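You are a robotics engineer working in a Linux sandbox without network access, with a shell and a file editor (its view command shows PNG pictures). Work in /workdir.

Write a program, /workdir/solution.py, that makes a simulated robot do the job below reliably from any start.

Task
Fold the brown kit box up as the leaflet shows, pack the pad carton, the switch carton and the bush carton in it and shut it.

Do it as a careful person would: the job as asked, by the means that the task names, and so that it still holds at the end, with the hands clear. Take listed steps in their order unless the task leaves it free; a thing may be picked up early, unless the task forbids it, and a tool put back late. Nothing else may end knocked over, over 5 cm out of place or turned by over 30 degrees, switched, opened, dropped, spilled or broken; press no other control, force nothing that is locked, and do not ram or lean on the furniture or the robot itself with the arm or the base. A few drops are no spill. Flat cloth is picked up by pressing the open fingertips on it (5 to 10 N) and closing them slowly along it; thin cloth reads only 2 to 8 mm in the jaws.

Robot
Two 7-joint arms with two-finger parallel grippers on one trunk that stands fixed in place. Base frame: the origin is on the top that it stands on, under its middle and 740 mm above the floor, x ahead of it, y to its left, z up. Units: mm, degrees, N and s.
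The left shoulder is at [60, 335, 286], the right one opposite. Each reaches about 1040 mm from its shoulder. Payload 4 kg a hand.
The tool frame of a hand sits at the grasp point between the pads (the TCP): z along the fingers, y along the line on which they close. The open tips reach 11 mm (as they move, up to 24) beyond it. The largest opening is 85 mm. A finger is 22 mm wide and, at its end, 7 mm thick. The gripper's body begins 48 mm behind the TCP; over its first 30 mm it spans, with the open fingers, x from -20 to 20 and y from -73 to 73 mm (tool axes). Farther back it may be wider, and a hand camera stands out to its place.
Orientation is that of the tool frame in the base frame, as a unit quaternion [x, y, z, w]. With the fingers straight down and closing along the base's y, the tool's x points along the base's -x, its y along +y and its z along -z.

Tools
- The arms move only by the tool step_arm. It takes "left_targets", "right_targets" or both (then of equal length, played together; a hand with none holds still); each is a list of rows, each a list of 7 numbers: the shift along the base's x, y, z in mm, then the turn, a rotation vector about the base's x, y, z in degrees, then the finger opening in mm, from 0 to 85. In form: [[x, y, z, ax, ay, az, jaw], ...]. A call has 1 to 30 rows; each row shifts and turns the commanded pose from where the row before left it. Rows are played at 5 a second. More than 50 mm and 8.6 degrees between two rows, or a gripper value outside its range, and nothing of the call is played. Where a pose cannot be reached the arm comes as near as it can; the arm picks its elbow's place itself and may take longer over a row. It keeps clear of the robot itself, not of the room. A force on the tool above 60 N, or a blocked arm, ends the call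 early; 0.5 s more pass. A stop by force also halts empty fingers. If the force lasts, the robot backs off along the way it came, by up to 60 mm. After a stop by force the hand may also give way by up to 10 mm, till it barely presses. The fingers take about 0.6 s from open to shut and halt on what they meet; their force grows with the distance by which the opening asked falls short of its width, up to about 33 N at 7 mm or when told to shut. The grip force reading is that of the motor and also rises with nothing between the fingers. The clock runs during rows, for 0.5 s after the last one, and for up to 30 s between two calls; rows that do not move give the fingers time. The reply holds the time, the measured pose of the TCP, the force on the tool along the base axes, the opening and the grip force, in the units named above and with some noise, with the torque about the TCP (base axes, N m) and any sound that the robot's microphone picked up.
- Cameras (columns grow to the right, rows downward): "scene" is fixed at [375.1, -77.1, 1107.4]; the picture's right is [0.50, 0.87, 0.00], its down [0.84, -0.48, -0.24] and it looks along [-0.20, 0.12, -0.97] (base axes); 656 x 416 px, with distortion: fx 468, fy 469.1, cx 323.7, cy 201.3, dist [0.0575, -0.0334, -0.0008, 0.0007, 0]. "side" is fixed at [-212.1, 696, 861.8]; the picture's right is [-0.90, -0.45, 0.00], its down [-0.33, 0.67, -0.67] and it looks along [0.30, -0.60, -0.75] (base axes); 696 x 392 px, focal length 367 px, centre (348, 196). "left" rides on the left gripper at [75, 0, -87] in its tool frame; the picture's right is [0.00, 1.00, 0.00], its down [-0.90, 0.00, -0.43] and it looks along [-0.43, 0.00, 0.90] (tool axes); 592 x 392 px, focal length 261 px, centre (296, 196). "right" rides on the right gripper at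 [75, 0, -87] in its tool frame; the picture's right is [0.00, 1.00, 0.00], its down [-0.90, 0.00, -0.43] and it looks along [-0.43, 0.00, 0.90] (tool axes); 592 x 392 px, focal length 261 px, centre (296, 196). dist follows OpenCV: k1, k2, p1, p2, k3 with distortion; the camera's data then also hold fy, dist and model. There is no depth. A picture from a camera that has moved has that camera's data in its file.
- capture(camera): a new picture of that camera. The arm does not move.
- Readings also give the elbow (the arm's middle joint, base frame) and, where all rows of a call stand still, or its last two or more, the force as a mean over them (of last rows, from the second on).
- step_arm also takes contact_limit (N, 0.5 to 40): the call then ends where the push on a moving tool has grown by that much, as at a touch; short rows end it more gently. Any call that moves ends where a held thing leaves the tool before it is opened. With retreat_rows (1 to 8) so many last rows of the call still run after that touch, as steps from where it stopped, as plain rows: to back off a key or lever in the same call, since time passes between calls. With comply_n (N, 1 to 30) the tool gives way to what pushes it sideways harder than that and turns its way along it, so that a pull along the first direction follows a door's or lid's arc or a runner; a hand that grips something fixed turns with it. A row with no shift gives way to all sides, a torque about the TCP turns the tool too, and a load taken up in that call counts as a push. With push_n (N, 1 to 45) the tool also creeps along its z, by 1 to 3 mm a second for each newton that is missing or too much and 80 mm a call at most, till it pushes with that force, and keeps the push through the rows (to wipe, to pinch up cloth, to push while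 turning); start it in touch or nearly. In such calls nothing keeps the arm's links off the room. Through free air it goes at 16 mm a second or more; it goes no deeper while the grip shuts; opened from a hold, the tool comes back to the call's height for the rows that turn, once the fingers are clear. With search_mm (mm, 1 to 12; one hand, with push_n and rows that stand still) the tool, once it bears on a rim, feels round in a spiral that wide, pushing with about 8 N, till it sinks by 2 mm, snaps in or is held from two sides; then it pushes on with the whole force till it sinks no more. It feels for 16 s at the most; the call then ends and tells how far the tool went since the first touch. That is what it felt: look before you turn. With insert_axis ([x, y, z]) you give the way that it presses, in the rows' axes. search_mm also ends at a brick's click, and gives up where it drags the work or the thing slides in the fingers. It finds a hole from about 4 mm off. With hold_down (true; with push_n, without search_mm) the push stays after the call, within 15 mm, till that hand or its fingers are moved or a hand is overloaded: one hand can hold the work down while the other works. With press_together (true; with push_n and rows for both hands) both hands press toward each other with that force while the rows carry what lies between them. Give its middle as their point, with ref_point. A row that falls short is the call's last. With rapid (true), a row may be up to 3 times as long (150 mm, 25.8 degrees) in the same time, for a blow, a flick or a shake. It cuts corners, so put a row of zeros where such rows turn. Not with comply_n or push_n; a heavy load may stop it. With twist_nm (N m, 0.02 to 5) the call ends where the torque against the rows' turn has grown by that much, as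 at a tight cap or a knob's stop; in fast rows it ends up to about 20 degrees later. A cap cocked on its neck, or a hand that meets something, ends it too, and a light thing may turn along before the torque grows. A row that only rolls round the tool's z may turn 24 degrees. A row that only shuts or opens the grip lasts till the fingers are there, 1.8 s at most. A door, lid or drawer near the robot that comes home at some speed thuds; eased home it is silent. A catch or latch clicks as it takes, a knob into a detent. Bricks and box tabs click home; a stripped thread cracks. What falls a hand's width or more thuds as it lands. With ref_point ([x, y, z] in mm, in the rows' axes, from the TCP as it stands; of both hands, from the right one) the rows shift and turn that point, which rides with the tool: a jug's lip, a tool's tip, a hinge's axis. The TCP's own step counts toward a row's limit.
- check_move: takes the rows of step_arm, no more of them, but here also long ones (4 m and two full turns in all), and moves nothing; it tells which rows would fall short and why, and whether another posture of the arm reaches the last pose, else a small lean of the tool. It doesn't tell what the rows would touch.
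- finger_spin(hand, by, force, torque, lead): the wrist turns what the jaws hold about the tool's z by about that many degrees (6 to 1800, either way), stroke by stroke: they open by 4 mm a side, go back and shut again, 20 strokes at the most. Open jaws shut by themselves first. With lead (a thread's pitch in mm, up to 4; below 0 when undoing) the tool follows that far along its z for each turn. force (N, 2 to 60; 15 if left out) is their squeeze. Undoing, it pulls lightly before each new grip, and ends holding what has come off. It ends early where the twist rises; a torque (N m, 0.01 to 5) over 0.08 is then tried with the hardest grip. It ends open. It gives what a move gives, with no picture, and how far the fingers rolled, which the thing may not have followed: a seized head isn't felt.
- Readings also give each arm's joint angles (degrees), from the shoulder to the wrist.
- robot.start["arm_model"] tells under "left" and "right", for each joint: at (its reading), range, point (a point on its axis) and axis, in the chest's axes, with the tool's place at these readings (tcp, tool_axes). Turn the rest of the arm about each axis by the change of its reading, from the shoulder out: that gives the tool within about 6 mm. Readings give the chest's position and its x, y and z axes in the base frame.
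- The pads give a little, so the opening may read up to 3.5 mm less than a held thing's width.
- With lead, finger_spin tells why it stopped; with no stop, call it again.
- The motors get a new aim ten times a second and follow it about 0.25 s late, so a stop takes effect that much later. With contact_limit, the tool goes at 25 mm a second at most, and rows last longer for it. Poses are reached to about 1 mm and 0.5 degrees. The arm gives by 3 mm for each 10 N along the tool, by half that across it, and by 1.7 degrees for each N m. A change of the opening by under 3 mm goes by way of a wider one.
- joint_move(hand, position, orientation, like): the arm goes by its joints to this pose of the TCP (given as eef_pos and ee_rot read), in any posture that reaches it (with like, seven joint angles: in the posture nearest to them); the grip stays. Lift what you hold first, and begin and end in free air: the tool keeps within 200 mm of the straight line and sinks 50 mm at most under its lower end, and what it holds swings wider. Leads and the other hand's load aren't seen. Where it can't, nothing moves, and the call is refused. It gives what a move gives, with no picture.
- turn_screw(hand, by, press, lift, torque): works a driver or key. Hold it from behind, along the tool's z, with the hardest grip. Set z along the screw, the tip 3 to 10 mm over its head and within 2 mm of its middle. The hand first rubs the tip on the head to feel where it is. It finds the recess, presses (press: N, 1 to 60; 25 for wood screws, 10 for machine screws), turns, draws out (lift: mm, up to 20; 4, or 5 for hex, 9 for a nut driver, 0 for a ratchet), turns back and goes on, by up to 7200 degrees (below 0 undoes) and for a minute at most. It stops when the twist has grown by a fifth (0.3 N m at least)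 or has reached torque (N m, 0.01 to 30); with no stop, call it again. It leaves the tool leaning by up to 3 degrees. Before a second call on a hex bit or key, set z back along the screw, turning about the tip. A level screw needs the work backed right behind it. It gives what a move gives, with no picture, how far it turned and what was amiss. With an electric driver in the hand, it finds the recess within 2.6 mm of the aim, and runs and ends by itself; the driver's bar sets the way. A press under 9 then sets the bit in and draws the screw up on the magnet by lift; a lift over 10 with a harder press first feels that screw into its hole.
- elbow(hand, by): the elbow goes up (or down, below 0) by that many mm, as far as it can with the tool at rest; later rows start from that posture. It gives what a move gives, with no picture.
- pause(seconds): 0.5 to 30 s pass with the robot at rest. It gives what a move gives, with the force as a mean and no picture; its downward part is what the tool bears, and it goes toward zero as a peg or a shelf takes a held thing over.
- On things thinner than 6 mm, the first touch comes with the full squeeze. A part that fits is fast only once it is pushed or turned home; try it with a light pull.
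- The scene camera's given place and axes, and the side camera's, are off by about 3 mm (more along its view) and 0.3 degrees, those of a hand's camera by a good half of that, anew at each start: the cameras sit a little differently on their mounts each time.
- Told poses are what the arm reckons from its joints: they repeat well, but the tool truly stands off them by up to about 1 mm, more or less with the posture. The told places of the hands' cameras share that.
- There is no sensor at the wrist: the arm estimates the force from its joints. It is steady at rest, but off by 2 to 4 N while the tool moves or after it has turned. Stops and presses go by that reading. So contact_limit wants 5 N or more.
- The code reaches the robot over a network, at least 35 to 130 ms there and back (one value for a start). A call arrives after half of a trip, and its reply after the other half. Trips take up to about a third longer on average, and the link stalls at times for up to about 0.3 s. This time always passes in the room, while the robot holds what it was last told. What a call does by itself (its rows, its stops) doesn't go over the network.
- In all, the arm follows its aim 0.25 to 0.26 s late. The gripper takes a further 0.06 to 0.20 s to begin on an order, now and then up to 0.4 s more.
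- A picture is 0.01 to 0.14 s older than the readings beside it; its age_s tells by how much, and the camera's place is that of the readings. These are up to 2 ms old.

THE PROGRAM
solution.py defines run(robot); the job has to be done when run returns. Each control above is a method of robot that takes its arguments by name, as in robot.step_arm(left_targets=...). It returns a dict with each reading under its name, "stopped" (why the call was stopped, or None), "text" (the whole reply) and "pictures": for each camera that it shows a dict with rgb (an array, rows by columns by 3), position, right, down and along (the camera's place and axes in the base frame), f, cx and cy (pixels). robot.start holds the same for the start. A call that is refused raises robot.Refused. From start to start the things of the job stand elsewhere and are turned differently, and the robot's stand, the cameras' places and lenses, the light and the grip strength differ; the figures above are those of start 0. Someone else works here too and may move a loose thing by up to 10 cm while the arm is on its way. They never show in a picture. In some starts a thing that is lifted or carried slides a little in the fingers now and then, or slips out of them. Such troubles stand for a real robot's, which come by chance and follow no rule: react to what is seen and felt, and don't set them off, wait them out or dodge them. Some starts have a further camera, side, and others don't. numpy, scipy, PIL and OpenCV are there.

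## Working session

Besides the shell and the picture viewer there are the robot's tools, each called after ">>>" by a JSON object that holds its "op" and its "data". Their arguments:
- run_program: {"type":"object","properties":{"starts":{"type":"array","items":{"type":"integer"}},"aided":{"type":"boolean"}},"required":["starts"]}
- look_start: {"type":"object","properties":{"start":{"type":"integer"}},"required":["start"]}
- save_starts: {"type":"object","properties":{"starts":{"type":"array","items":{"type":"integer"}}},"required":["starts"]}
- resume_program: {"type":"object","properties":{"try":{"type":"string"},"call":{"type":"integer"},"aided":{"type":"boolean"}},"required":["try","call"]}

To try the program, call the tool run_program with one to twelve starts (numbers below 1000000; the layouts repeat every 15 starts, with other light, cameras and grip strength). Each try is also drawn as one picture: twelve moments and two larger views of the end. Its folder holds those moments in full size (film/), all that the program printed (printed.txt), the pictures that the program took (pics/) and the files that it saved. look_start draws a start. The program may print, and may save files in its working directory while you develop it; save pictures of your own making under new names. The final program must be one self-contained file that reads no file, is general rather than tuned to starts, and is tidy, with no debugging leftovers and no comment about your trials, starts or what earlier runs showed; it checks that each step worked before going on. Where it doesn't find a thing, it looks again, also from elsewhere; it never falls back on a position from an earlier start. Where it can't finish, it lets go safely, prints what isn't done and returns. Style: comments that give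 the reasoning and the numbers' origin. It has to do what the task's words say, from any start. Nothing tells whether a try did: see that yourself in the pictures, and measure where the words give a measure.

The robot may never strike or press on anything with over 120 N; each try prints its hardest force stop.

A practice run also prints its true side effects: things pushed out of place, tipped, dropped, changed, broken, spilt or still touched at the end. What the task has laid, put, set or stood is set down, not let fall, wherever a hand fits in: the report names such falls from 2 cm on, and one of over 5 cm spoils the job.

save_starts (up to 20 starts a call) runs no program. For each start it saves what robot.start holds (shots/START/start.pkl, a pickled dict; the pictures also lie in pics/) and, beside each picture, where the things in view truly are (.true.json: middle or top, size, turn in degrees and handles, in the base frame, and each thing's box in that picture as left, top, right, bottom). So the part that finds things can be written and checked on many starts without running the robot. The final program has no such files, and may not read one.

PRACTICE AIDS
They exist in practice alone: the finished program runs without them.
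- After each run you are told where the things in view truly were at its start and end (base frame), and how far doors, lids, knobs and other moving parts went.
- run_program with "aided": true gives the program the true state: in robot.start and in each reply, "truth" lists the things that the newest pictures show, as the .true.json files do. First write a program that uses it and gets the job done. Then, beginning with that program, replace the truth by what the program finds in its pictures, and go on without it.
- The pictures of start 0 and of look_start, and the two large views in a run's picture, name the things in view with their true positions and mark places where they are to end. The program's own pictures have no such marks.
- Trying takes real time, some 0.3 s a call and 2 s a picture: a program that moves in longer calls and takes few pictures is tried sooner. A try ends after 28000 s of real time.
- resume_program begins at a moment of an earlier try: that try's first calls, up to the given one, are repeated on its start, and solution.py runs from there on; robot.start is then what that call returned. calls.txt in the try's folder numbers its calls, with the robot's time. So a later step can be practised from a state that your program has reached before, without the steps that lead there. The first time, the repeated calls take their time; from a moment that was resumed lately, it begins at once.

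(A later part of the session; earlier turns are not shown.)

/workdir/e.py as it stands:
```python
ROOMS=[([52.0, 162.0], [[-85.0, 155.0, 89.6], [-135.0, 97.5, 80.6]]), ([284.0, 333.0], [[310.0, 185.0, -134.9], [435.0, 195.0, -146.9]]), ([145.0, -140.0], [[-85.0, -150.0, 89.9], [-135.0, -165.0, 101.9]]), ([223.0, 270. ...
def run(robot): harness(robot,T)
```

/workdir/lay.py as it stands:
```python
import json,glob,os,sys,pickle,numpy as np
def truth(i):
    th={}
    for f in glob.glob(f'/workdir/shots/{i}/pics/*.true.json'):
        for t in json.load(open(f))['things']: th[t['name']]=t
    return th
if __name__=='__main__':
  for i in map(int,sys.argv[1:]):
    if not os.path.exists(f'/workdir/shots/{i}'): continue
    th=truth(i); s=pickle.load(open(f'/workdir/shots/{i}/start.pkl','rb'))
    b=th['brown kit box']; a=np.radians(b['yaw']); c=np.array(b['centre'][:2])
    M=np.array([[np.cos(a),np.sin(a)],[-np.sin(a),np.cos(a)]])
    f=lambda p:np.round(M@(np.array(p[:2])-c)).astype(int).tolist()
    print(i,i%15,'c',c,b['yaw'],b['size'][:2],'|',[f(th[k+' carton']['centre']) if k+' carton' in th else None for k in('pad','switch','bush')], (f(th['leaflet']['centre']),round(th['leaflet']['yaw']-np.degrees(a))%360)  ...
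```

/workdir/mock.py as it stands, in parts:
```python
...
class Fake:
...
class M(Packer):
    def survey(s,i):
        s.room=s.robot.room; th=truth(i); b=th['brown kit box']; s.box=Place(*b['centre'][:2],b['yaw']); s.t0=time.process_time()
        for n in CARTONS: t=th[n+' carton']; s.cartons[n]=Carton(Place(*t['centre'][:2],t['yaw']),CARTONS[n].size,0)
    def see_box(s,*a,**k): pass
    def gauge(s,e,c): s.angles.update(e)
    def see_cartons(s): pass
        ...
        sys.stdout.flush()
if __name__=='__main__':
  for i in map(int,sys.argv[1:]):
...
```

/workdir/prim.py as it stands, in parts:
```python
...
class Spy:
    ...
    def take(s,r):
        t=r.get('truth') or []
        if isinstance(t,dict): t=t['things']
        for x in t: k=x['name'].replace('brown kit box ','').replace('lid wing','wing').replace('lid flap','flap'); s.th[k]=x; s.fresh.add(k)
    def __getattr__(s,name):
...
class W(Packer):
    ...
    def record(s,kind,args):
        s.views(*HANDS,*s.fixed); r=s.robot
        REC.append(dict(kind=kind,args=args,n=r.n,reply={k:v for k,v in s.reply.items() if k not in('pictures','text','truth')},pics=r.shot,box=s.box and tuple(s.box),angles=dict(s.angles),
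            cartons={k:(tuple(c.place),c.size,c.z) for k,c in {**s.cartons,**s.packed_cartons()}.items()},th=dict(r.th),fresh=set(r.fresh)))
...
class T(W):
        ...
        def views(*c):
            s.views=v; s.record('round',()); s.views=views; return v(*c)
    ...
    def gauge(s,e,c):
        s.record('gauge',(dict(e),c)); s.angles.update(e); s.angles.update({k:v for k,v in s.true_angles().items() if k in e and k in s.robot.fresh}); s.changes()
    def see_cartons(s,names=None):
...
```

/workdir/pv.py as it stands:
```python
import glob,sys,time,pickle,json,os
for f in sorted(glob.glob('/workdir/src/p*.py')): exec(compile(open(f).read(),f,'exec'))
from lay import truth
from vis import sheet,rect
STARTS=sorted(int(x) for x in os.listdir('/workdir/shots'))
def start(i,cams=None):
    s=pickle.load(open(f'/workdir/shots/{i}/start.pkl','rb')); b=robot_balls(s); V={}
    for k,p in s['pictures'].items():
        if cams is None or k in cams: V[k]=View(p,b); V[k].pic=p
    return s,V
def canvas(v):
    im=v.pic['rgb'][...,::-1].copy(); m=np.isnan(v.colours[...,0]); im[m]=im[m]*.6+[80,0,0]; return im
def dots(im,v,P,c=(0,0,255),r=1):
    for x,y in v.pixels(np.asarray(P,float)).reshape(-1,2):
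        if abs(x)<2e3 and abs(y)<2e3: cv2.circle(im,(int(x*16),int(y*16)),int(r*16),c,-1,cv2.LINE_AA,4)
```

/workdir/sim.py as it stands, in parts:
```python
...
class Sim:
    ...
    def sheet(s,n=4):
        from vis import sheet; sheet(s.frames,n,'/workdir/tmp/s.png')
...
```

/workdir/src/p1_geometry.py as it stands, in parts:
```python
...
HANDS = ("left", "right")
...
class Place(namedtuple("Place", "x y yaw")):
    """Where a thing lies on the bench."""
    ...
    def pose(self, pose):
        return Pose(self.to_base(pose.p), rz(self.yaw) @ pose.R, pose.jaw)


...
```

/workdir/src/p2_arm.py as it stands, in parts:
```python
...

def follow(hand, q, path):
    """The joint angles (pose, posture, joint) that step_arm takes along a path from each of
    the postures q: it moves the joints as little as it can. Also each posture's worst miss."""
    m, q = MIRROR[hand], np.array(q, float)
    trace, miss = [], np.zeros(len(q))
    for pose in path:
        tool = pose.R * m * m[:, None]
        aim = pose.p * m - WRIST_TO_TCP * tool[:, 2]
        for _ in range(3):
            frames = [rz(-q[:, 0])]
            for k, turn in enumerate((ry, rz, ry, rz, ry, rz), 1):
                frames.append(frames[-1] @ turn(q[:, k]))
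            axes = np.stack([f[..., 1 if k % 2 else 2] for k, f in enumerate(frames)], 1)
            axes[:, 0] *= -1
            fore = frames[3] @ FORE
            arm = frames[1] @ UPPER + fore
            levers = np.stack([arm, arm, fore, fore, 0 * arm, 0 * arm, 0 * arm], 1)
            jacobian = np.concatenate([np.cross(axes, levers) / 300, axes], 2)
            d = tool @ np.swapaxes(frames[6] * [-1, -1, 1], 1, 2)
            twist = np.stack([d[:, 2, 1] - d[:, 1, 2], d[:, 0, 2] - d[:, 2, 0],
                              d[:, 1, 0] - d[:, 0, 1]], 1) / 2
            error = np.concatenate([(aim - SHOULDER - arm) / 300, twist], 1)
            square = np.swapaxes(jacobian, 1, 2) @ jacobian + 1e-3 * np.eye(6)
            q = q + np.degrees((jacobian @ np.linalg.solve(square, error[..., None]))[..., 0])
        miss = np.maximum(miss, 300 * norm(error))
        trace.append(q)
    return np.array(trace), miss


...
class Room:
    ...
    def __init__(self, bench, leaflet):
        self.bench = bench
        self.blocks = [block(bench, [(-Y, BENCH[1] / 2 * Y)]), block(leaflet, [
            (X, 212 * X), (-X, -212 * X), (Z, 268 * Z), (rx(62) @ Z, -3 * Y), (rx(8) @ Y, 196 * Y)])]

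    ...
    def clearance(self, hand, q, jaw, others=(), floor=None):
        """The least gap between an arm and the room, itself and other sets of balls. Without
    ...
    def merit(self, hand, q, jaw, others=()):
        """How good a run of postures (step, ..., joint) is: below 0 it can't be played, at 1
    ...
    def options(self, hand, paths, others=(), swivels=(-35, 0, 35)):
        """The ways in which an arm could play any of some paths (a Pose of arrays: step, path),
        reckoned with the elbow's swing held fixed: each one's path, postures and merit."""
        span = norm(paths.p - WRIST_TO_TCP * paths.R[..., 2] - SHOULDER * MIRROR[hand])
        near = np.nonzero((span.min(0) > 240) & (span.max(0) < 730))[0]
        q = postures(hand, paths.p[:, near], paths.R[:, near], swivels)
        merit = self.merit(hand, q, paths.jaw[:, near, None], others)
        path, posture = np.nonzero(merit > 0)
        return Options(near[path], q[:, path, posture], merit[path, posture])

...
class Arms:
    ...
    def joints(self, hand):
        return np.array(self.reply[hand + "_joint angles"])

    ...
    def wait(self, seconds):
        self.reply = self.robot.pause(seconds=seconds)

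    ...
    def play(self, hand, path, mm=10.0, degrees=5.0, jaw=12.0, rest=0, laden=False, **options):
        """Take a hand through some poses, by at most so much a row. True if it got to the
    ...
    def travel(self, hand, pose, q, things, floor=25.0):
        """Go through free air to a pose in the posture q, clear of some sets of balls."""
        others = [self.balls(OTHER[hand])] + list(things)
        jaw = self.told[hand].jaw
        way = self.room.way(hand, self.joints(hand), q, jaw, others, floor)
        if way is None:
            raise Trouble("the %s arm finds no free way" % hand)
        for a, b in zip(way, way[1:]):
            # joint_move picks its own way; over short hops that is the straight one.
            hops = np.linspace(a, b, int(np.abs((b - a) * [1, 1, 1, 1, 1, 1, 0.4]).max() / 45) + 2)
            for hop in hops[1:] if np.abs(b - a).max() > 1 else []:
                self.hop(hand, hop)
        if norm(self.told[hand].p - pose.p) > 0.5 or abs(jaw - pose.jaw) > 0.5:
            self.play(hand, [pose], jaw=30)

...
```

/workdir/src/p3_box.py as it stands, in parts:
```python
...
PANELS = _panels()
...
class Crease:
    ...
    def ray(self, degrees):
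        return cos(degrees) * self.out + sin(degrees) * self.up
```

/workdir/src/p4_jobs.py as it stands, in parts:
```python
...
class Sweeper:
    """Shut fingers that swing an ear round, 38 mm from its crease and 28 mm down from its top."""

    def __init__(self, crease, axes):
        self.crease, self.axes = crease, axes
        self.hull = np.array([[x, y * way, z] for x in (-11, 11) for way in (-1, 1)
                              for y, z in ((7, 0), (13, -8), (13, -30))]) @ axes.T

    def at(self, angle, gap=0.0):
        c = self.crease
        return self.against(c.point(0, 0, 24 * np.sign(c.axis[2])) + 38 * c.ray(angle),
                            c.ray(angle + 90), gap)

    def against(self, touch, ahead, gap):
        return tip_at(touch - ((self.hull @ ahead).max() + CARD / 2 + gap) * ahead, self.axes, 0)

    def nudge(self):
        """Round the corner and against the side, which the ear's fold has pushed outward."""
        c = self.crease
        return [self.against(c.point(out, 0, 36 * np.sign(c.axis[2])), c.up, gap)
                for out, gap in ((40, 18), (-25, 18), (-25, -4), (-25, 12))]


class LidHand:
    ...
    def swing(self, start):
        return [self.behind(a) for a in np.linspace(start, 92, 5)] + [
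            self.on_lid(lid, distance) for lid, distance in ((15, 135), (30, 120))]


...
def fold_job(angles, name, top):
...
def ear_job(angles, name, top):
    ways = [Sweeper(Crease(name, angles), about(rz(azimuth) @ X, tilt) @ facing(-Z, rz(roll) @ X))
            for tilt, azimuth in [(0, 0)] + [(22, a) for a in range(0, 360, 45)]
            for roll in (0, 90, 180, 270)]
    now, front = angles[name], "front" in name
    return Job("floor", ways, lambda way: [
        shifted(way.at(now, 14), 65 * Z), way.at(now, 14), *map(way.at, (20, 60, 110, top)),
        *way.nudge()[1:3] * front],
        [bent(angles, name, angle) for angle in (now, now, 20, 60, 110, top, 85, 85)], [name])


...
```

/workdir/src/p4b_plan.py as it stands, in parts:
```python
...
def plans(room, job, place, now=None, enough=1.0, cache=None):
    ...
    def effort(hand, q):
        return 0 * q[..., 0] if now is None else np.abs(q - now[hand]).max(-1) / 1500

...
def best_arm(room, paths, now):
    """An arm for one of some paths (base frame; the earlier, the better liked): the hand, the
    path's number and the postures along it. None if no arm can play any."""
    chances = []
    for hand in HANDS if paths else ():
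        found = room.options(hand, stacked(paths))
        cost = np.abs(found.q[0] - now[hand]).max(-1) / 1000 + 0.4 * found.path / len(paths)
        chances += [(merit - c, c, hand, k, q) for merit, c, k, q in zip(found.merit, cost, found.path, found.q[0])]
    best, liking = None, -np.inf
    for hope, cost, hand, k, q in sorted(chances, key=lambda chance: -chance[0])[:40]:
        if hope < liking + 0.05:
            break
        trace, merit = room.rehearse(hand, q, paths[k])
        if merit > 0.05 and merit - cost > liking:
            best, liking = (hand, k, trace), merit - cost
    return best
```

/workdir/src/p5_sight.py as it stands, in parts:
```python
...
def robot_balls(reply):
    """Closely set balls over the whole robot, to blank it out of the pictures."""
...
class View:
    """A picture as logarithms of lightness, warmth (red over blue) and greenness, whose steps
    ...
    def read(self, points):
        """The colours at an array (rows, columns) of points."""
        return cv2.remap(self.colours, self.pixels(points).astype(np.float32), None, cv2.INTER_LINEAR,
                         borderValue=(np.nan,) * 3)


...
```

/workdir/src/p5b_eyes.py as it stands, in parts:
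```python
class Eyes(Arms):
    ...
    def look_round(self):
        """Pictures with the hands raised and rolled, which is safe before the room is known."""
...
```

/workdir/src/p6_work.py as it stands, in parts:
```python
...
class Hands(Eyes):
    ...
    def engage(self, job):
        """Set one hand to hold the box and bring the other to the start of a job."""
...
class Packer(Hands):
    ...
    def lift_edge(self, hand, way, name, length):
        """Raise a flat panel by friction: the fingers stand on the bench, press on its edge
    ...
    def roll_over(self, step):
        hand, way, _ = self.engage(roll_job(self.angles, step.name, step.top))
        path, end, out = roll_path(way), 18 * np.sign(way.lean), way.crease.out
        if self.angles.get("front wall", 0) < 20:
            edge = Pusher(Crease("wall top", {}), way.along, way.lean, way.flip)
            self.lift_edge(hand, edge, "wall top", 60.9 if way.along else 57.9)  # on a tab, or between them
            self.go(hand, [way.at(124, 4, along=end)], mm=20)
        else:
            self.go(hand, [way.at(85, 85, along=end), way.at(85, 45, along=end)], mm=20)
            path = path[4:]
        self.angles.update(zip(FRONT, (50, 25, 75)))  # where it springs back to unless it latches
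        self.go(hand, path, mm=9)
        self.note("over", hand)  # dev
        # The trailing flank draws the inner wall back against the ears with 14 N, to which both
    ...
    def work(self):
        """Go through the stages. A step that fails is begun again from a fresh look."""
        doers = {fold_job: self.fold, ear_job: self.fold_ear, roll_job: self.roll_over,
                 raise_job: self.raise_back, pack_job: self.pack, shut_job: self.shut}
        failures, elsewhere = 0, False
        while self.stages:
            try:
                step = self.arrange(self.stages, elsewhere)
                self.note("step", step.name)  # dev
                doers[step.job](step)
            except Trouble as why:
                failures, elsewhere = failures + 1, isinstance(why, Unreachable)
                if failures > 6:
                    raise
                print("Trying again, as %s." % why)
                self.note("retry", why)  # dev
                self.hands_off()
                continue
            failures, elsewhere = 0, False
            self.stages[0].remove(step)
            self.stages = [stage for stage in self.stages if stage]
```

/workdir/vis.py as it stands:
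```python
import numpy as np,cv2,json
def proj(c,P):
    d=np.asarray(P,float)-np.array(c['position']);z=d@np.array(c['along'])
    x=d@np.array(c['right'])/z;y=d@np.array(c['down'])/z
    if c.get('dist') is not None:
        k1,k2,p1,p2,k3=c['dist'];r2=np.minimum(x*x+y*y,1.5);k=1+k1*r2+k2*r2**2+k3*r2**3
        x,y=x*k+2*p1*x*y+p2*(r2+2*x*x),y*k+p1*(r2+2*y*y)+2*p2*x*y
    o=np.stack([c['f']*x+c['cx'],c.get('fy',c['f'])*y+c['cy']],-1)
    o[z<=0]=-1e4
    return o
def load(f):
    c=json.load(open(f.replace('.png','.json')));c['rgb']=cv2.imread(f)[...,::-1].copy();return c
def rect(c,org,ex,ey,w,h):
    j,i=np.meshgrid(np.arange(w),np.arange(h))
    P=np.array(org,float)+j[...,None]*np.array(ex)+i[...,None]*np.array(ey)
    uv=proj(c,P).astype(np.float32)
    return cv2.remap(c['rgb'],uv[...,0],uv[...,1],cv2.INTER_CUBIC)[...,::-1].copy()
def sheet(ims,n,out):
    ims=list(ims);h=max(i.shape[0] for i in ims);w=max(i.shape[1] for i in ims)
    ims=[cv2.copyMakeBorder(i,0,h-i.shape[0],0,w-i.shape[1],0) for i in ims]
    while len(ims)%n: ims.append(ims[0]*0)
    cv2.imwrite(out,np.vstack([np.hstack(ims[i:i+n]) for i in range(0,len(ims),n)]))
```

```bash
cd /workdir && ./lg 3 | cut -c1-420 | head -48; ls -la runs/034_start9/ | head; cat runs/029*/log.txt | tail -22 | cut -c1-200; sed -n '/^def exp/,$p' runs/029*/solution.py | tail -22
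```

```text
== 034_start0

#17 t17 risi [52,162,-4] r4 h92 0.6
#17 RETRY the left arm finds no free way
#17 t17 risi [52,162,-4] r4 h92 0.6
#17 RETRY the left arm finds no free way
#17 t17 risi [52,162,-4] r4 h92 0.6
#17 RETRY the left arm finds no free way
#17 t17 risi [52,162,-4] r4 h92 0.6
#17 RETRY the left arm finds no free way
#17 t17 risi [52,162,-4] r4 h92 0.6
#17 RETRY the left arm finds no free way
#17 t17 risi [52,162,-4] r4 h92 0.6
#17 RETRY the left arm finds no free way
#17 t17 risi [52,162,-4] r4 h92 0.6
FAILED the left arm finds no free way

== 034_start11

#17 t16 lesi [314,388,108] r2 h146 1.0 | pre F[-17,2,2] -> lesi=20 | top F[-6,4,10] -> lesi=154 lebaea=-56 lefrea=-56 -> lesi=88 lebaea=-26 lefrea=-26 (box [-1,2,-1] )
#52 t57 risi [313,390,107] l9 h55 1.0 | pre F[18,-3,3] -> risi=21 | top F[3,1,10] -> rifrea=-68 risi=158 ribaea=-68 -> rifrea=-34 risi=90 ribaea=-34 (box [3,-1,-1] )
#90 t102 rifrea [316,389,106] l2 h55 1.0 | top F[4,-3,0] -> rifrea=146 risi=85 -> rifrea=85 risi=89
#105 t120 lefrea [316,388,105] l3 h197 0.9 (box [-1,-4,0] ) | top F[5,-1,1] -> lesi=82 lefrea=145 -> lesi=88 lefrea=84
#136 t163 frwa [315,386,105] l6 h52 0.9 (box [0,-5,0] ) | pre F[2,-13,4] -> wato=3 inwa=16 | pre F[4,-15,5] | pre F[2,-15,6] -> inwa=19 | pre F[3,-14,5]
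#189 RETRY the wall top doesn't come up from the bench
#195 t219 frwa [314,378,105] l6 h52 0.9 | pre F[0,-11,4] | pre F[2,-14,5] | pre F[2,-15,6] -> inwa=21 | pre F[3,-15,8]
#247 RETRY the wall top doesn't come up from the bench (box [-1,-4,-1] )
#253 t267 frwa [313,374,104] l6 h52 0.9 | pre F[2,-14,5] | pre F[2,-11,6] | pre F[-1,-14,7] | pre F[2,-15,6]
#301 RETRY the wall top doesn't come up from the bench (box [-1,-4,0] )
#307 t308 frwa [312,370,104] l6 h52 0.9 | pre F[1,-13,6] | pre F[1,-15,8] | pre F[2,-16,8] | pre F[1,-16,7]
#356 RETRY the wall top doesn't come up from the bench (box [-1,-4,0] )
#362 t352 frwa [311,366,104] l6 h52 0.9 | pre F[2,-13,5] | pre F[3,-12,6] | pre F[3,-14,6] | pre F[4,-13,6]
#413 RETRY the wall top doesn't come up from the bench (box [-1,-4,-1] )
#419 t398 frwa [311,363,103] l6 h52 0.9 | pre F[1,-12,5] | pre F[1,-13,6] | pre F[0,-14,6] -> inwa=23 | pre F[1,-15,7]
#468 RETRY the wall top doesn't come up from the bench (box [-2,-4,0] )
#474 t440 frwa [309,359,103] l6 h52 0.9 | pre F[4,-12,7] | pre F[2,-12,7] | pre F[5,-14,8] -> frwa=4 | pre F[3,-14,9]
FAILED the wall top doesn't come up from the bench

== 034_start9

#17 t17 risi [203,127,-9] l8 h57 1.0 | pre F[16,-3,-1] -> risi=20 | top F[7,-4,12] -> ribaea=-35 risi=149 rifrea=-35 -> ribaea=-15 risi=86 rifrea=-15 (box [-5,1,-2] )
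#54 MOVE [198,128,-11] [252,127,-11]
#82 t129 lesi [252,127,-11] r12 h181 1.0 | pre F[-12,0,2] -> lesi=19 | top F[-3,2,11] -> lebaea=-45 lesi=151 lefrea=-45 -> lebaea=-19 lesi=87 lefrea=-19 (box [3,-1,1] )
#120 t179 rifrea [255,126,-10] l0 h58 1.0 | top F[2,-3,-3] -> risi=81 rifrea=146 -> risi=85 rifrea=84
#146 t213 lefrea [253,127,-10] r19 h184 0.5 | top F[2,-4,0] -> lesi=137 lefrea=-8 -> lesi=87 lefrea=3
#180 RETRY the left front ear has sprung back to 3 degrees (box [8,0,4] )
#185 t268 lefrea [259,124,-6] r14 h184 0.8 {#199 stopped in row 12 (right hand): the arm was blocked; the commanded pose is now the measured one }
#199 RETRY the right hand was stopped (box [34,39,4] ) -> lefrea=5
total 107852
drwxr-xr-x  4 agent agent      4096 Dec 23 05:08 .
drwxr-xr-x 37 agent agent      4096 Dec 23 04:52 ..
-rw-r--r--  1 agent agent     12523 Jan  1  1970 calls.txt
drwxr-xr-x  2 agent agent      4096 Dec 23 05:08 film
-rw-r--r--  1 agent agent   1530264 Jan  1  1970 film.png
-rw-r--r--  1 agent agent      2175 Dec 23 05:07 log.txt
drwxr-xr-x  2 agent agent     24576 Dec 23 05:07 pics
-rw-r--r--  1 agent agent       483 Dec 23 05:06 printed.txt
-rw-r--r--  1 agent agent 108744700 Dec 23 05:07 rec.pkl
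tuck t233 l err [-0.1, -1.1, 0.9] F [0, -4, 4] w 0.0 /0
    -> inner=59 top=20 front=0 box 258 367 1 109.0 0
tuck t234 l err [0.5, -1.2, 0.8] F [0, -4, 1] w 0.0 /0
    -> inner=84 top=18 front=3 box 258 367 1 109.0 0
tuck t236 l err [0.3, -0.4, -0.6] F [-1, -2, -1] w 0.0 /0
    -> inner=81 front=14 box 258 367 1 109.0 0
tuck t237 l err [0.5, -0.8, 0.2] F [-2, -4, 2] w 0.0 /0
    -> inner=82 front=31 box 258 367 1 109.0 0
tuck t239 l err [0.9, 0.2, 0.8] F [2, -3, 0] w 0.0 /0
    -> sideR=87 inner=85 top=17 front=54 fearL=86 sideL=88 fearR=86 box 258 367 1 109.0 0
tuck t242 l err [0.8, -0.2, 0.5] F [1, 0, 3] w 0.0 /0
    -> inner=91 front=72 fearL=88 fearR=88 box 258 367 1 109.0 0
tuck t243 l err [0.8, 0.5, 0.4] F [-1, 0, 2] w 0.0 /0
    -> inner=93 front=84 fearL=89 fearR=89 box 258 367 1 109.0 0
tuck t244 l err [0.8, 1.0, 0.4] F [-1, 0, 2] w 0.0 /0
    -> inner=110 front=86 box 258 367 1 109.0 0
tuck t246 l err [0.6, 0.9, 0.7] F [0, 1, 5] w 0.0 /0
    -> sideR=88 inner=130 front=90 box 258 367 1 109.0 0
tuck t247 l err [0.9, 3.9, 1.1] F [-1, 8, 5] w 0.0 /0
    -> inner=132 top=28 sideL=89 box 258 367 1 109.0 0
tuck t248 l err [2.1, 5.9, -1.1] F [1, 11, -1] w 0.0 /0
    -> inner=129 top=37 front=91 box 263 369 1 110.0 0
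def exp(d):
    d.init(19,keep=True); w='left'; P=roll_job(d.angles,(-15,)).ways[5]; I=88
    for x in [(0,5,12,38),(0,20,34,38),(0,20,60,38),(0,20,I,35),(10,22,I-8,37),(30,25,I-10,39),(55,25,I-10,42),(168-I,25,I-10,47),(90,30,I-8,30),(90,45,85,35),(90,58,95,39),(90,65,105,40),(90,65,122,38)]:
        if not d.go(w,[P.at(*spot(*x))],'tuck',w,mm=8,contact_limit=25): break
```

```bash
cd /workdir && sed -n '183,206p' runs/034_start9/calls.txt | cut -c1-200; cat > rv.py <<'EOF'
# recorded perception calls
from pv import *
def recs(run):
    return pickle.load(open(glob.glob(f'/workdir/runs/{run}/rec.pkl')[0],'rb'))
def rviews(r,cams=None):
    b=robot_balls(r['reply']); V={}
    for k,p in r['pics'].items():
        if cams is None or k in cams: p=dict(p); p['rgb']=cv2.imdecode(p['rgb'],1); V[k]=View(p,b); V[k].pic=p
    return V
def tplace(r,n='brown kit box'): t=r['th'][n]; return Place(*t['centre'][:2],t['yaw'])
def tangles(r): return {k:v['now'] for k,v in r['th'].items() if 'now' in v and k in PANELS}
if __name__=='__main__':
    R=recs(sys.argv[1]); ims=[]; k=float(sys.argv[3])
    for a in sys.argv[4:]:
        n,cams=a.split(':'); r=min(R,key=lambda r:abs(r['n']-int(n)))
        for c in cams.split(','):
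            if c in r['pics']: im=cv2.resize(cv2.imdecode(r['pics'][c]['rgb'],1)[...,::-1],None,fx=k,fy=k,interpolation=cv2.INTER_AREA); cv2.putText(im,f"{r['n']} {c}",(3,14),0,.5,(255,0,255),1); ims.append(im)
    sheet(ims,int(sys.argv[2]),'/workdir/tmp/a.jpg')
EOF
python3 rv.py 034_start9 2 0.9 197:side,right 205:side,scene; python3 - <<'EOF'
from rv import *
R=recs('034_start9')
for r in R:
    if 180<r['n']<210: print(r['n'],r['reply']['right_joint angles'],r['reply']['left_joint angles'])
EOF
```

```text
183 268.5 s capture
184 268.7 s capture
185 268.9 s capture
186 271.2 s joint_move
187 271.3 s capture
188 271.5 s capture
189 271.7 s capture
190 271.9 s capture
191 273.5 s step_arm
192 274.9 s step_arm
193 278.7 s joint_move
194 278.9 s capture
195 279.1 s capture
196 279.2 s capture
197 279.4 s capture
198 280.9 s step_arm
199 284.4 s step_arm
200 285.9 s step_arm
201 287.6 s step_arm
202 287.7 s capture
203 287.9 s capture
204 288.1 s capture
205 288.3 s capture
206 291.3 s joint_move
185 [100.5, 48.3, 48.3, 90.9, 137.6, -81.5, 40.4] [17.5, 30.5, -0.5, 117.9, -18.6, 53.1, -23.8]
185 [100.5, 48.3, 48.3, 90.9, 137.6, -81.5, 40.4] [17.5, 30.5, -0.5, 117.9, -18.6, 53.1, -23.8]
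190 [100.5, 48.3, 48.3, 90.9, 137.6, -81.5, 40.4] [16.5, 29.9, 0.3, 117.7, -20.0, 53.6, -25.3]
197 [100.2, 37.9, 55.7, 118.4, 127.1, -67.8, -18.8] [14.8, 40.5, -1.7, 120.2, -23.1, 40.9, -19.6]
205 [90.3, 45.2, 53.1, 102.9, 134.5, -78.7, -20.7] [16.6, 28.3, 1.4, 117.4, -18.8, 54.1, -25.9]
205 [90.3, 45.2, 53.1, 102.9, 134.5, -78.7, -20.7] [16.6, 28.3, 1.4, 117.4, -18.8, 54.1, -25.9]
```

View /workdir/tmp/a.jpg

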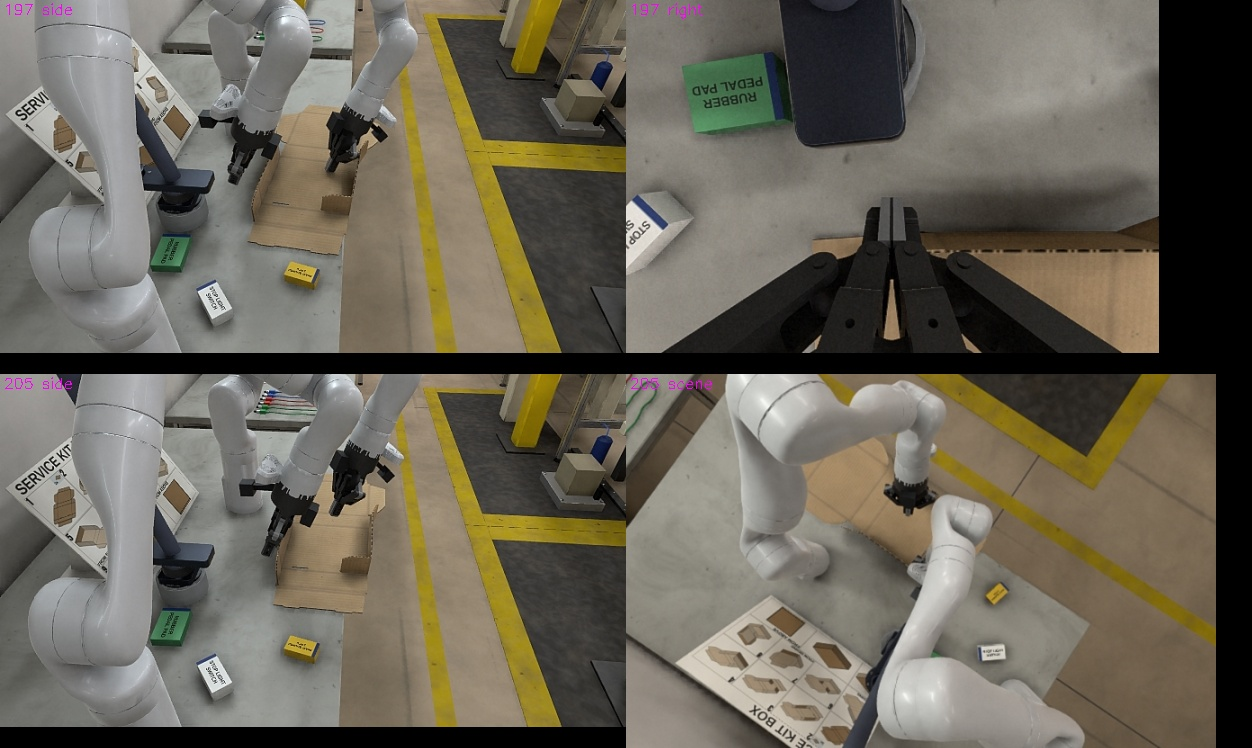

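```bash
cd /workdir && python3 - <<'EOF'
p='/workdir/src/p4_jobs.py'; s=open(p).read()
s=s.replace('''"""Shut fingers that swing an ear round, 38 mm from its crease and 28 mm down from its top."""''','''"""Shut fingers that swing an ear round. They push 42 mm from its crease and only 21 mm
    from the side's, which would otherwise be the one to yield."""''')
s=s.replace("24 * np.sign(c.axis[2])) + 38 * c.ray(angle)","21 * np.sign(c.axis[2])) + 42 * c.ray(angle)")
s=s.replace('''            for roll in (0, 90, 180, 270)]
    now, front''','''            for roll in (0, 90, 180, 270)]
    ways = [way for way in ways if way.axes[:, 2] @ way.crease.ray(10) > -0.01]  # the tips lead
    now, front''')
open(p,'w').write(s)
p='/workdir/src/p6_work.py'; s=open(p).read()
s=s.replace('''self.lift_edge(hand, edge, "wall top", ''','''self.lift_edge(hand, edge, "inner wall", ''')
open(p,'w').write(s)
p='/workdir/mock.py'; s=open(p).read()
s=s.replace("s.t0=time.process_time()\n","s.t0=time.process_time(); s.look_round()\n").replace("    def see_box(s,*a,**k): pass","    def see_box(s,*a,**k): pass\n    def views(s,*a): return []")
open(p,'w').write(s)
EOF
cat > tmp/d2.py <<'EOF'
import sys; sys.path.insert(0,'/workdir')
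from mock import *
from rv import recs
m=M(Fake(0)); m.survey(0); r=recs('034_start0')[-1]['reply']
print(r['left_joint angles'],r['right_joint angles'],r['left_eef_pos'],r['right_eef_pos'],m.robot.q)
for h in HANDS: m.robot.q[h]=np.array(r[h+'_joint angles'])
m.wait(1)
w=m.room.way
def way(hand,q0,q1,jaw,others,floor):
    t=time.time(); x=w(hand,q0,q1,jaw,others,floor); print(hand,q0.round(),q1.round(),jaw,m.room.clearance(hand,np.array([q0,q1]),jaw,others,floor),m.room.clearance(hand,np.array([q0,q1]),jaw,[],floor),x and len(x),time.time()-t); return x
m.room.way=way
m.engage(fold_job({},'right side',157))
EOF
OMP_NUM_THREADS=1 python3 tmp/d2.py 2>&1 | tail -20
```

```text
[24.4, 18.8, -7.5, 58.4, 2.7, 103.0, -30.9] [-27.8, 14.7, -43.2, 70.1, 10.1, 99.2, -12.8] [444.8, 117.0, 445.9] [447.3, -308.8, 434.5] {'left': array([ 24.15050447,  18.86003566,  -7.83314981,  58.28027708,
         2.65450403, 103.07888071, -30.92160391]), 'right': array([-28.52767261,  14.86514393, -44.2933266 ,  70.11506836,
        10.41606155,  99.05977949, -13.18779368])}
r4 0.6 left [ 24.  19.  -8.  58.   3. 103. -31.] [ 141.   32.   -0.  136. -144.  -51.   10.] 85.0 [142.48930315  31.73675789] [142.48930315  31.73675789] None 4.2320592403411865
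Traceback (most recent call last):
  File "/workdir/tmp/d2.py", line 12, in <module>
    m.engage(fold_job({},'right side',157))
    ~~~~~~~~^^^^^^^^^^^^^^^^^^^^^^^^^^^^^^^
  File "/workdir/src/p6_work.py", line 57, in engage
    self.travel(other, place.pose(hold[0]), plan.hold_q, self.things())
    ~~~~~~~~~~~^^^^^^^^^^^^^^^^^^^^^^^^^^^^^^^^^^^^^^^^^^^^^^^^^^^^^^^^
  File "/workdir/src/p2_arm.py", line 326, in travel
    raise Trouble("the %s arm finds no free way" % hand)
pv.Trouble: the left arm finds no free way
```

```bash
cd /workdir && python3 - <<'EOF'
p='/workdir/src/p2_arm.py'; s=open(p).read()
s=s.replace('''        self.bench = bench
''','''        self.bench = bench
        self.barred = {hand: [] for hand in HANDS}  # postures to which no way was found
''')
s=s.replace('''        path, posture = np.nonzero(merit > 0)
''','''        for barred in self.barred[hand]:
            merit[np.abs(q[0] - barred)[..., :6].max(-1) < 40] = 0
        path, posture = np.nonzero(merit > 0)
''')
s=s.replace('''        jaw = self.told[hand].jaw
        way = self.room.way(hand, self.joints(hand), q, jaw, others, floor)
        if way is None:
''','''        if self.told[hand].jaw > pose.jaw + 20:
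            self.play(hand, [self.told[hand]._replace(jaw=pose.jaw)], jaw=30)
        jaw = self.told[hand].jaw
        way = self.room.way(hand, self.joints(hand), q, jaw, others, floor)
        if way is None:
            self.room.barred[hand].append(q)
''')
open(p,'w').write(s)
p='/workdir/src/p4b_plan.py'; s=open(p).read()
s=s.replace("np.abs(q - now[hand]).max(-1) / 1500","swing(q, now[hand]) / 700").replace("np.abs(found.q[0] - now[hand]).max(-1) / 1000","swing(found.q[0], now[hand]) / 700")
open(p,'w').write(s)
p='/workdir/src/p2_arm.py'; s=open(p).read()
s=s.replace('''def follow(hand''','''def swing(q0, q1):
    """How far apart two postures are; a roll of the hand counts for little."""
    return np.abs((q1 - q0) * [1, 1, 1, 1, 1, 1, 0.4]).max(-1)


def follow(hand''')
s=s.replace("int(np.abs((b - a) * [1, 1, 1, 1, 1, 1, 0.4]).max() / 45)","int(swing(a, b) / 45)")
open(p,'w').write(s)
p='/workdir/src/p6_work.py'; s=open(p).read()
s=s.replace('''            failures, elsewhere = 0, False
            self.stages[0]''','''            failures, elsewhere = 0, False
            self.room.barred = {hand: [] for hand in HANDS}
            self.stages[0]''')
open(p,'w').write(s)
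p='/workdir/prim.py'; s=open(p).read()
s=s.replace("s.record('gauge',(dict(e),c)); s.angles","s.see_box(); REC[-1].update(kind='gauge',args=(dict(e),c)); s.angles")
open(p,'w').write(s)
EOF
./mm 0 9 10 12 13 2 8 19 > tmp/mm.txt 2>&1 &
./build prim.py e.py; python3 rv.py 034_start11 3 0.7 26:left,right 42:left,right 52:left,right 64:left,right 105:left,right 120:left,right
```

```text
(no output)
```

>>> {"op": "run_program", "data": {"starts": [0,9,11], "aided": true}}

```text
start 0: the program ran to its end; ended at 969 s after 644 calls; force stops 3, the hardest at 65 N; side effects: kit box is still touched; picture: runs/035_start0/film.png
truly, at the start (base frame, mm): brown kit box middle [52.0, 162.0, 2.0], turned -4.0 degrees; pad carton middle [25.0, -186.0, 10.0], turned 47.0 degrees; brown kit box inside top [52.0, 163.0, 3.0], turned -4.0 degrees; switch carton middle [191.0, -61.0, 13.0], turned 117.0 degrees; bush carton middle [140.0, -169.0, 10.0], turned -41.0 degrees; brown kit box right side middle [175.0, 152.0, 2.0], turned to 0.0 degrees (shut 90.0, open 0.0); brown kit box right front ear middle [166.0, 40.0, 2.0], turned to -0.0 degrees (shut 90.0, open 0.0); brown kit box right back ear middle [183.0, 265.0, 2.0], turned to 0.0 degrees (shut 90.0, open 0.0)
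truly, at the end (base frame, mm): brown kit box middle [206.0, 49.0, 1.0], turned -174.0 degrees; pad carton middle [25.0, -186.0, 10.0], turned 47.0 degrees; brown kit box inside top [206.0, 47.0, 3.0], turned -174.0 degrees; switch carton middle [-62.0, -121.0, 13.0], turned 117.0 degrees; bush carton middle [-136.0, -220.0, 10.0], turned -41.0 degrees; brown kit box back wall middle [218.0, -64.0, 2.0], turned to 0.2 degrees (shut 90.0, open 0.0); brown kit box right front ear middle [130.0, 127.0, 28.0], turned to 84.1 degrees (shut 90.0, open 0.0); brown kit box left side middle [305.0, 60.0, 28.0], turned to 83.8 degrees (shut 90.0, open 0.0); brown kit box right side middle [110.0, 39.0, 28.0], turned to 90.8 degrees (shut 90.0, open 0.0); brown kit box left back ear middle [334.0, -44.0, 26.0], turned to -36.9 degrees (shut 90.0, open 0.0); brown kit box right back ear middle [104.0, -69.0, 28.0], turned to -36.8 degrees (shut 90.0, open 0.0); brown kit box front wall middle [194.0, 162.0, 2.0], turned to -0.0 degrees (shut 90.0, open 0.0); brown kit box left front ear middle [268.0, 153.0, 31.0], turned to 63.0 degrees (shut 90.0, open 0.0); brown kit box wall top middle [190.0, 191.0, 2.0], turned to 6.9 degrees (shut 90.0, open 0.0); brown kit box inner wall middle [187.0, 219.0, 10.0], turned to 10.9 degrees (shut 90.0, open 0.0); brown kit box lid middle [230.0, -171.0, 2.0], turned to -0.2 degrees (shut 90.0, open 0.0)
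truly, parts that move: brown kit box right side turns from 90 (shut) to 0 (open) degrees: 0 at the start, 0 to 158.4 on the way, 90.8 at the end; brown kit box right front ear turns from 90 (shut) to 0 (open) degrees: -0 at the start, -70.2 to 144.3 on the way, 84.1 at the end; brown kit box right back ear turns from 90 (shut) to 0 (open) degrees: 0 at the start, -70.2 to 0.1 on the way, -36.8 at the end; brown kit box inner wall turns from 90 (shut) to 0 (open) degrees: -0 at the start, -0 to 31.4 on the way, 10.9 at the end; brown kit box wall top turns from 90 (shut) to 0 (open) degrees: -0 at the start, -0.1 to 23.7 on the way, 6.9 at the end; brown kit box front wall turns from 90 (shut) to 0 (open) degrees: -0 at the start, -3.6 to 0.3 on the way, -0 at the end; brown kit box left front ear turns from 90 (shut) to 0 (open) degrees: -0 at the start, -70.9 to 144.2 on the way, 63 at the end; brown kit box left side turns from 90 (shut) to 0 (open) degrees: 0 at the start, 0 to 158.6 on the way, 83.8 at the end
Trying again, as the left arm finds no free way.
Trying again, as the right arm can't move there: it found no way there; nothing moved.
Trying again, as no arm reaches the box to move it.
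Trying again, as the left hand was stopped.
Trying again, as the left hand was stopped.
Trying again, as the right arm finds no free way.
Trying again, as the left hand was stopped.
Trying again, as the right hand was stopped.
Trying again, as the left arm can't move there: it found no way there; nothing moved.
Trying again, as the tabs haven't clicked home.
Trying again, as the tabs haven't clicked home.
Trying again, as the tabs haven't clicked home.
Trying again, as the tabs haven't clicked home.
Trying again, as the tabs haven't clicked home.
Trying again, as the tabs haven't clicked home.

start 9: the program ran to its end; ended at 190 s after 171 calls; force stops 0; side effects: kit box is still touched; picture: runs/035_start9/film.png
truly, at the start (base frame, mm): brown kit box middle [203.0, 127.0, 2.0], turned -9.0 degrees; pad carton middle [13.0, -109.0, 10.0], turned -87.0 degrees; brown kit box inside top [204.0, 129.0, 3.0], turned -9.0 degrees; switch carton middle [125.0, -213.0, 13.0], turned -52.0 degrees; bush carton middle [267.0, -141.0, 10.0], turned 166.0 degrees; brown kit box right back ear middle [343.0, 218.0, 2.0], turned to 0.0 degrees (shut 90.0, open 0.0); brown kit box right side middle [325.0, 107.0, 2.0], turned to -0.0 degrees (shut 90.0, open 0.0); brown kit box right lid wing middle [351.0, 331.0, 2.0], turned to 0.0 degrees (shut 90.0, open 0.0); brown kit box right front ear middle [307.0, -4.0, 2.0], turned to -0.0 degrees (shut 90.0, open 0.0); brown kit box back wall middle [222.0, 239.0, 2.0], turned to -0.0 degrees (shut 90.0, open 0.0); brown kit box lid middle [239.0, 345.0, 2.0], turned to 0.0 degrees (shut 90.0, open 0.0); brown kit box front wall middle [185.0, 15.0, 2.0], turned to -0.0 degrees (shut 90.0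, open 0.0); brown kit box wall top middle [180.0, -14.0, 2.0], turned to -0.0 degrees (shut 90.0, open 0.0); brown kit box inner wall middle [176.0, -43.0, 2.0], turned to -0.0 degrees (shut 90.0, open 0.0); brown kit box lid flap middle [256.0, 448.0, 2.0], turned to 0.0 degrees (shut 90.0, open 0.0); brown kit box left back ear middle [100.0, 258.0, 2.0], turned to 0.0 degrees (shut 90.0, open 0.0)
truly, at the end (base frame, mm): brown kit box middle [224.0, 157.0, 2.0], turned -21.0 degrees; pad carton middle [13.0, -109.0, 10.0], turned -87.0 degrees; brown kit box inside top [224.0, 158.0, 3.0], turned -21.0 degrees; switch carton middle [125.0, -213.0, 13.0], turned -52.0 degrees; bush carton middle [267.0, -141.0, 10.0], turned 166.0 degrees; brown kit box right side middle [314.0, 122.0, 28.0], turned to 89.7 degrees (shut 90.0, open 0.0); brown kit box back wall middle [264.0, 262.0, 2.0], turned to 0.1 degrees (shut 90.0, open 0.0); brown kit box right back ear middle [368.0, 215.0, 28.0], turned to -37.3 degrees (shut 90.0, open 0.0); brown kit box front wall middle [183.0, 51.0, 2.0], turned to 0.2 degrees (shut 90.0, open 0.0); brown kit box left side middle [108.0, 200.0, 2.0], turned to 0.2 degrees (shut 90.0, open 0.0); brown kit box right front ear middle [293.0, 16.0, 28.0], turned to -37.3 degrees (shut 90.0, open 0.0); brown kit box left back ear middle [149.0, 305.0, 2.0], turned to 0.2 degrees (shut 90.0, open 0.0); brown kit box lid middle [302.0, 363.0, 2.0], turned to -0.1 degrees (shut 90.0, open 0.0); brown kit box right lid wing middle [409.0, 327.0, 2.0], turned to -0.0 degrees (shut 90.0, open 0.0); brown kit box wall top middle [173.0, 23.0, 2.0], turned to -0.0 degrees (shut 90.0, open 0.0); brown kit box inner wall middle [162.0, -5.0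, 2.0], turned to -0.0 degrees (shut 90.0, open 0.0)
truly, parts that move: brown kit box right back ear turns from 90 (shut) to 0 (open) degrees: 0 at the start, -70.4 to 0.1 on the way, -37.3 at the end; brown kit box right side turns from 90 (shut) to 0 (open) degrees: -0 at the start, -0 to 158.5 on the way, 89.7 at the end; brown kit box right lid wing turns from 90 (shut) to 0 (open) degrees: 0 at the start, 0 to 0 on the way, -0 at the end; brown kit box right front ear turns from 90 (shut) to 0 (open) degrees: -0 at the start, -70.4 to -0 on the way, -37.3 at the end; brown kit box back wall turns from 90 (shut) to 0 (open) degrees: -0 at the start, -0 to 0.2 on the way, 0.1 at the end; brown kit box lid turns from 90 (shut) to 0 (open) degrees: 0 at the start, -0.2 to 0 on the way, -0.1 at the end; brown kit box front wall turns from 90 (shut) to 0 (open) degrees: -0 at the start, -0 to 0.3 on the way, 0.2 at the end; brown kit box wall top turns from 90 (shut) to 0 (open) degrees: -0 at the start, -0 to -0 on the way, -0 at the end
Trying again, as the right arm can't move there: it found no way there; nothing moved.
Trying again, as the right arm can't move there: it found no way there; nothing moved.
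Trying again, as the right arm can't move there: it found no way there; nothing moved.
Trying again, as the right arm can't move there: it found no way there; nothing moved.
Trying again, as the right arm can't move there: it found no way there; nothing moved.
Trying again, as the right arm can't move there: it found no way there; nothing moved.

start 11: the program ran to its end; ended at 499 s after 400 calls; force stops 0; side effects: kit box is still touched; picture: runs/035_start11/film.png
truly, at the start (base frame, mm): brown kit box middle [314.0, 388.0, 2.0], turned 108.0 degrees; pad carton middle [601.0, 575.0, 10.0], turned 160.0 degrees; brown kit box inside top [312.0, 387.0, 3.0], turned 108.0 degrees; switch carton middle [396.0, 738.0, 13.0], turned -76.0 degrees; bush carton middle [430.0, 632.0, 10.0], turned -24.0 degrees; leaflet middle [502.0, 101.0, 133.0], turned -133.0 degrees; brown kit box right front ear middle [383.0, 540.0, 2.0], turned to -0.0 degrees (shut 90.0, open 0.0); brown kit box right side middle [276.0, 505.0, 2.0], turned to 0.0 degrees (shut 90.0, open 0.0); brown kit box front wall middle [422.0, 423.0, 2.0], turned to -0.0 degrees (shut 90.0, open 0.0); brown kit box wall top middle [450.0, 432.0, 2.0], turned to -0.0 degrees (shut 90.0, open 0.0); brown kit box inner wall middle [478.0, 441.0, 2.0], turned to -0.0 degrees (shut 90.0, open 0.0); brown kit box left side middle [352.0, 271.0, 2.0], turned to 0.0 degrees (shut 90.0, open 0.0); brown kit box left back ear middle [245.0, 236.0, 2.0], turned to 0.0 degrees (shut 90.0, open 0.0); brown kit box right back ear middle [169.0, 470.0, 2.0], turned to 0.0 degrees (shut 90.0, open 0.0); brown kit box left front ear middle [459.0, 306.0, 2.0], turned to -0.0 degrees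 (shut 90.0, open 0.0); brown kit box left lid wing middle [135.0, 211.0, 2.0], turned to 0.0 degrees (shut 90.0, open 0.0)
truly, at the end (base frame, mm): brown kit box middle [303.0, 363.0, 1.0], turned 105.0 degrees; pad carton middle [601.0, 575.0, 10.0], turned 160.0 degrees; brown kit box inside top [301.0, 363.0, 3.0], turned 105.0 degrees; switch carton middle [396.0, 738.0, 13.0], turned -76.0 degrees; bush carton middle [430.0, 632.0, 10.0], turned -24.0 degrees; brown kit box back wall middle [193.0, 334.0, 2.0], turned to 0.2 degrees (shut 90.0, open 0.0); brown kit box right front ear middle [368.0, 451.0, 28.0], turned to 84.4 degrees (shut 90.0, open 0.0); brown kit box left side middle [328.0, 271.0, 28.0], turned to 91.5 degrees (shut 90.0, open 0.0); brown kit box right side middle [278.0, 456.0, 28.0], turned to 89.8 degrees (shut 90.0, open 0.0); brown kit box front wall middle [412.0, 393.0, 2.0], turned to -0.0 degrees (shut 90.0, open 0.0); brown kit box right back ear middle [170.0, 446.0, 28.0], turned to -37.1 degrees (shut 90.0, open 0.0); brown kit box left front ear middle [412.0, 321.0, 27.0], turned to 68.0 degrees (shut 90.0, open 0.0); brown kit box wall top middle [441.0, 400.0, 2.0], turned to 4.3 degrees (shut 90.0, open 0.0); brown kit box inner wall middle [468.0, 408.0, 10.0], turned to 13.7 degrees (shut 90.0, open 0.0); brown kit box lid middle [89.0, 306.0, 2.0], turned to -0.2 degrees (shut 90.0, open 0.0); brown kit box left lid wing middle [115.0, 196.0, 2.0], turned to 0.0 degrees (shut 90.0, open 0.0)
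truly, parts that move: brown kit box right front ear turns from 90 (shut) to 0 (open) degrees: -0 at the start, -70.6 to 146.8 on the way, 84.4 at the end; brown kit box right side turns from 90 (shut) to 0 (open) degrees: 0 at the start, 0 to 158.6 on the way, 89.8 at the end; brown kit box front wall turns from 90 (shut) to 0 (open) degrees: -0 at the start, -0.1 to 0.4 on the way, -0 at the end; brown kit box wall top turns from 90 (shut) to 0 (open) degrees: -0 at the start, -0 to 18.3 on the way, 4.3 at the end; brown kit box inner wall turns from 90 (shut) to 0 (open) degrees: -0 at the start, -0 to 36.9 on the way, 13.7 at the end; brown kit box left side turns from 90 (shut) to 0 (open) degrees: 0 at the start, 0 to 158.5 on the way, 91.5 at the end; brown kit box left back ear turns from 90 (shut) to 0 (open) degrees: 0 at the start, -70.3 to 0 on the way, -36.8 at the end; brown kit box right back ear turns from 90 (shut) to 0 (open) degrees: 0 at the start, -70.6 to 0.1 on the way, -37.1 at the end
Trying again, as the tabs haven't clicked home.
Trying again, as the tabs haven't clicked home.
Trying again, as the tabs haven't clicked home.
Trying again, as the tabs haven't clicked home.
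Trying again, as the tabs haven't clicked home.
Trying again, as the tabs haven't clicked home.
```

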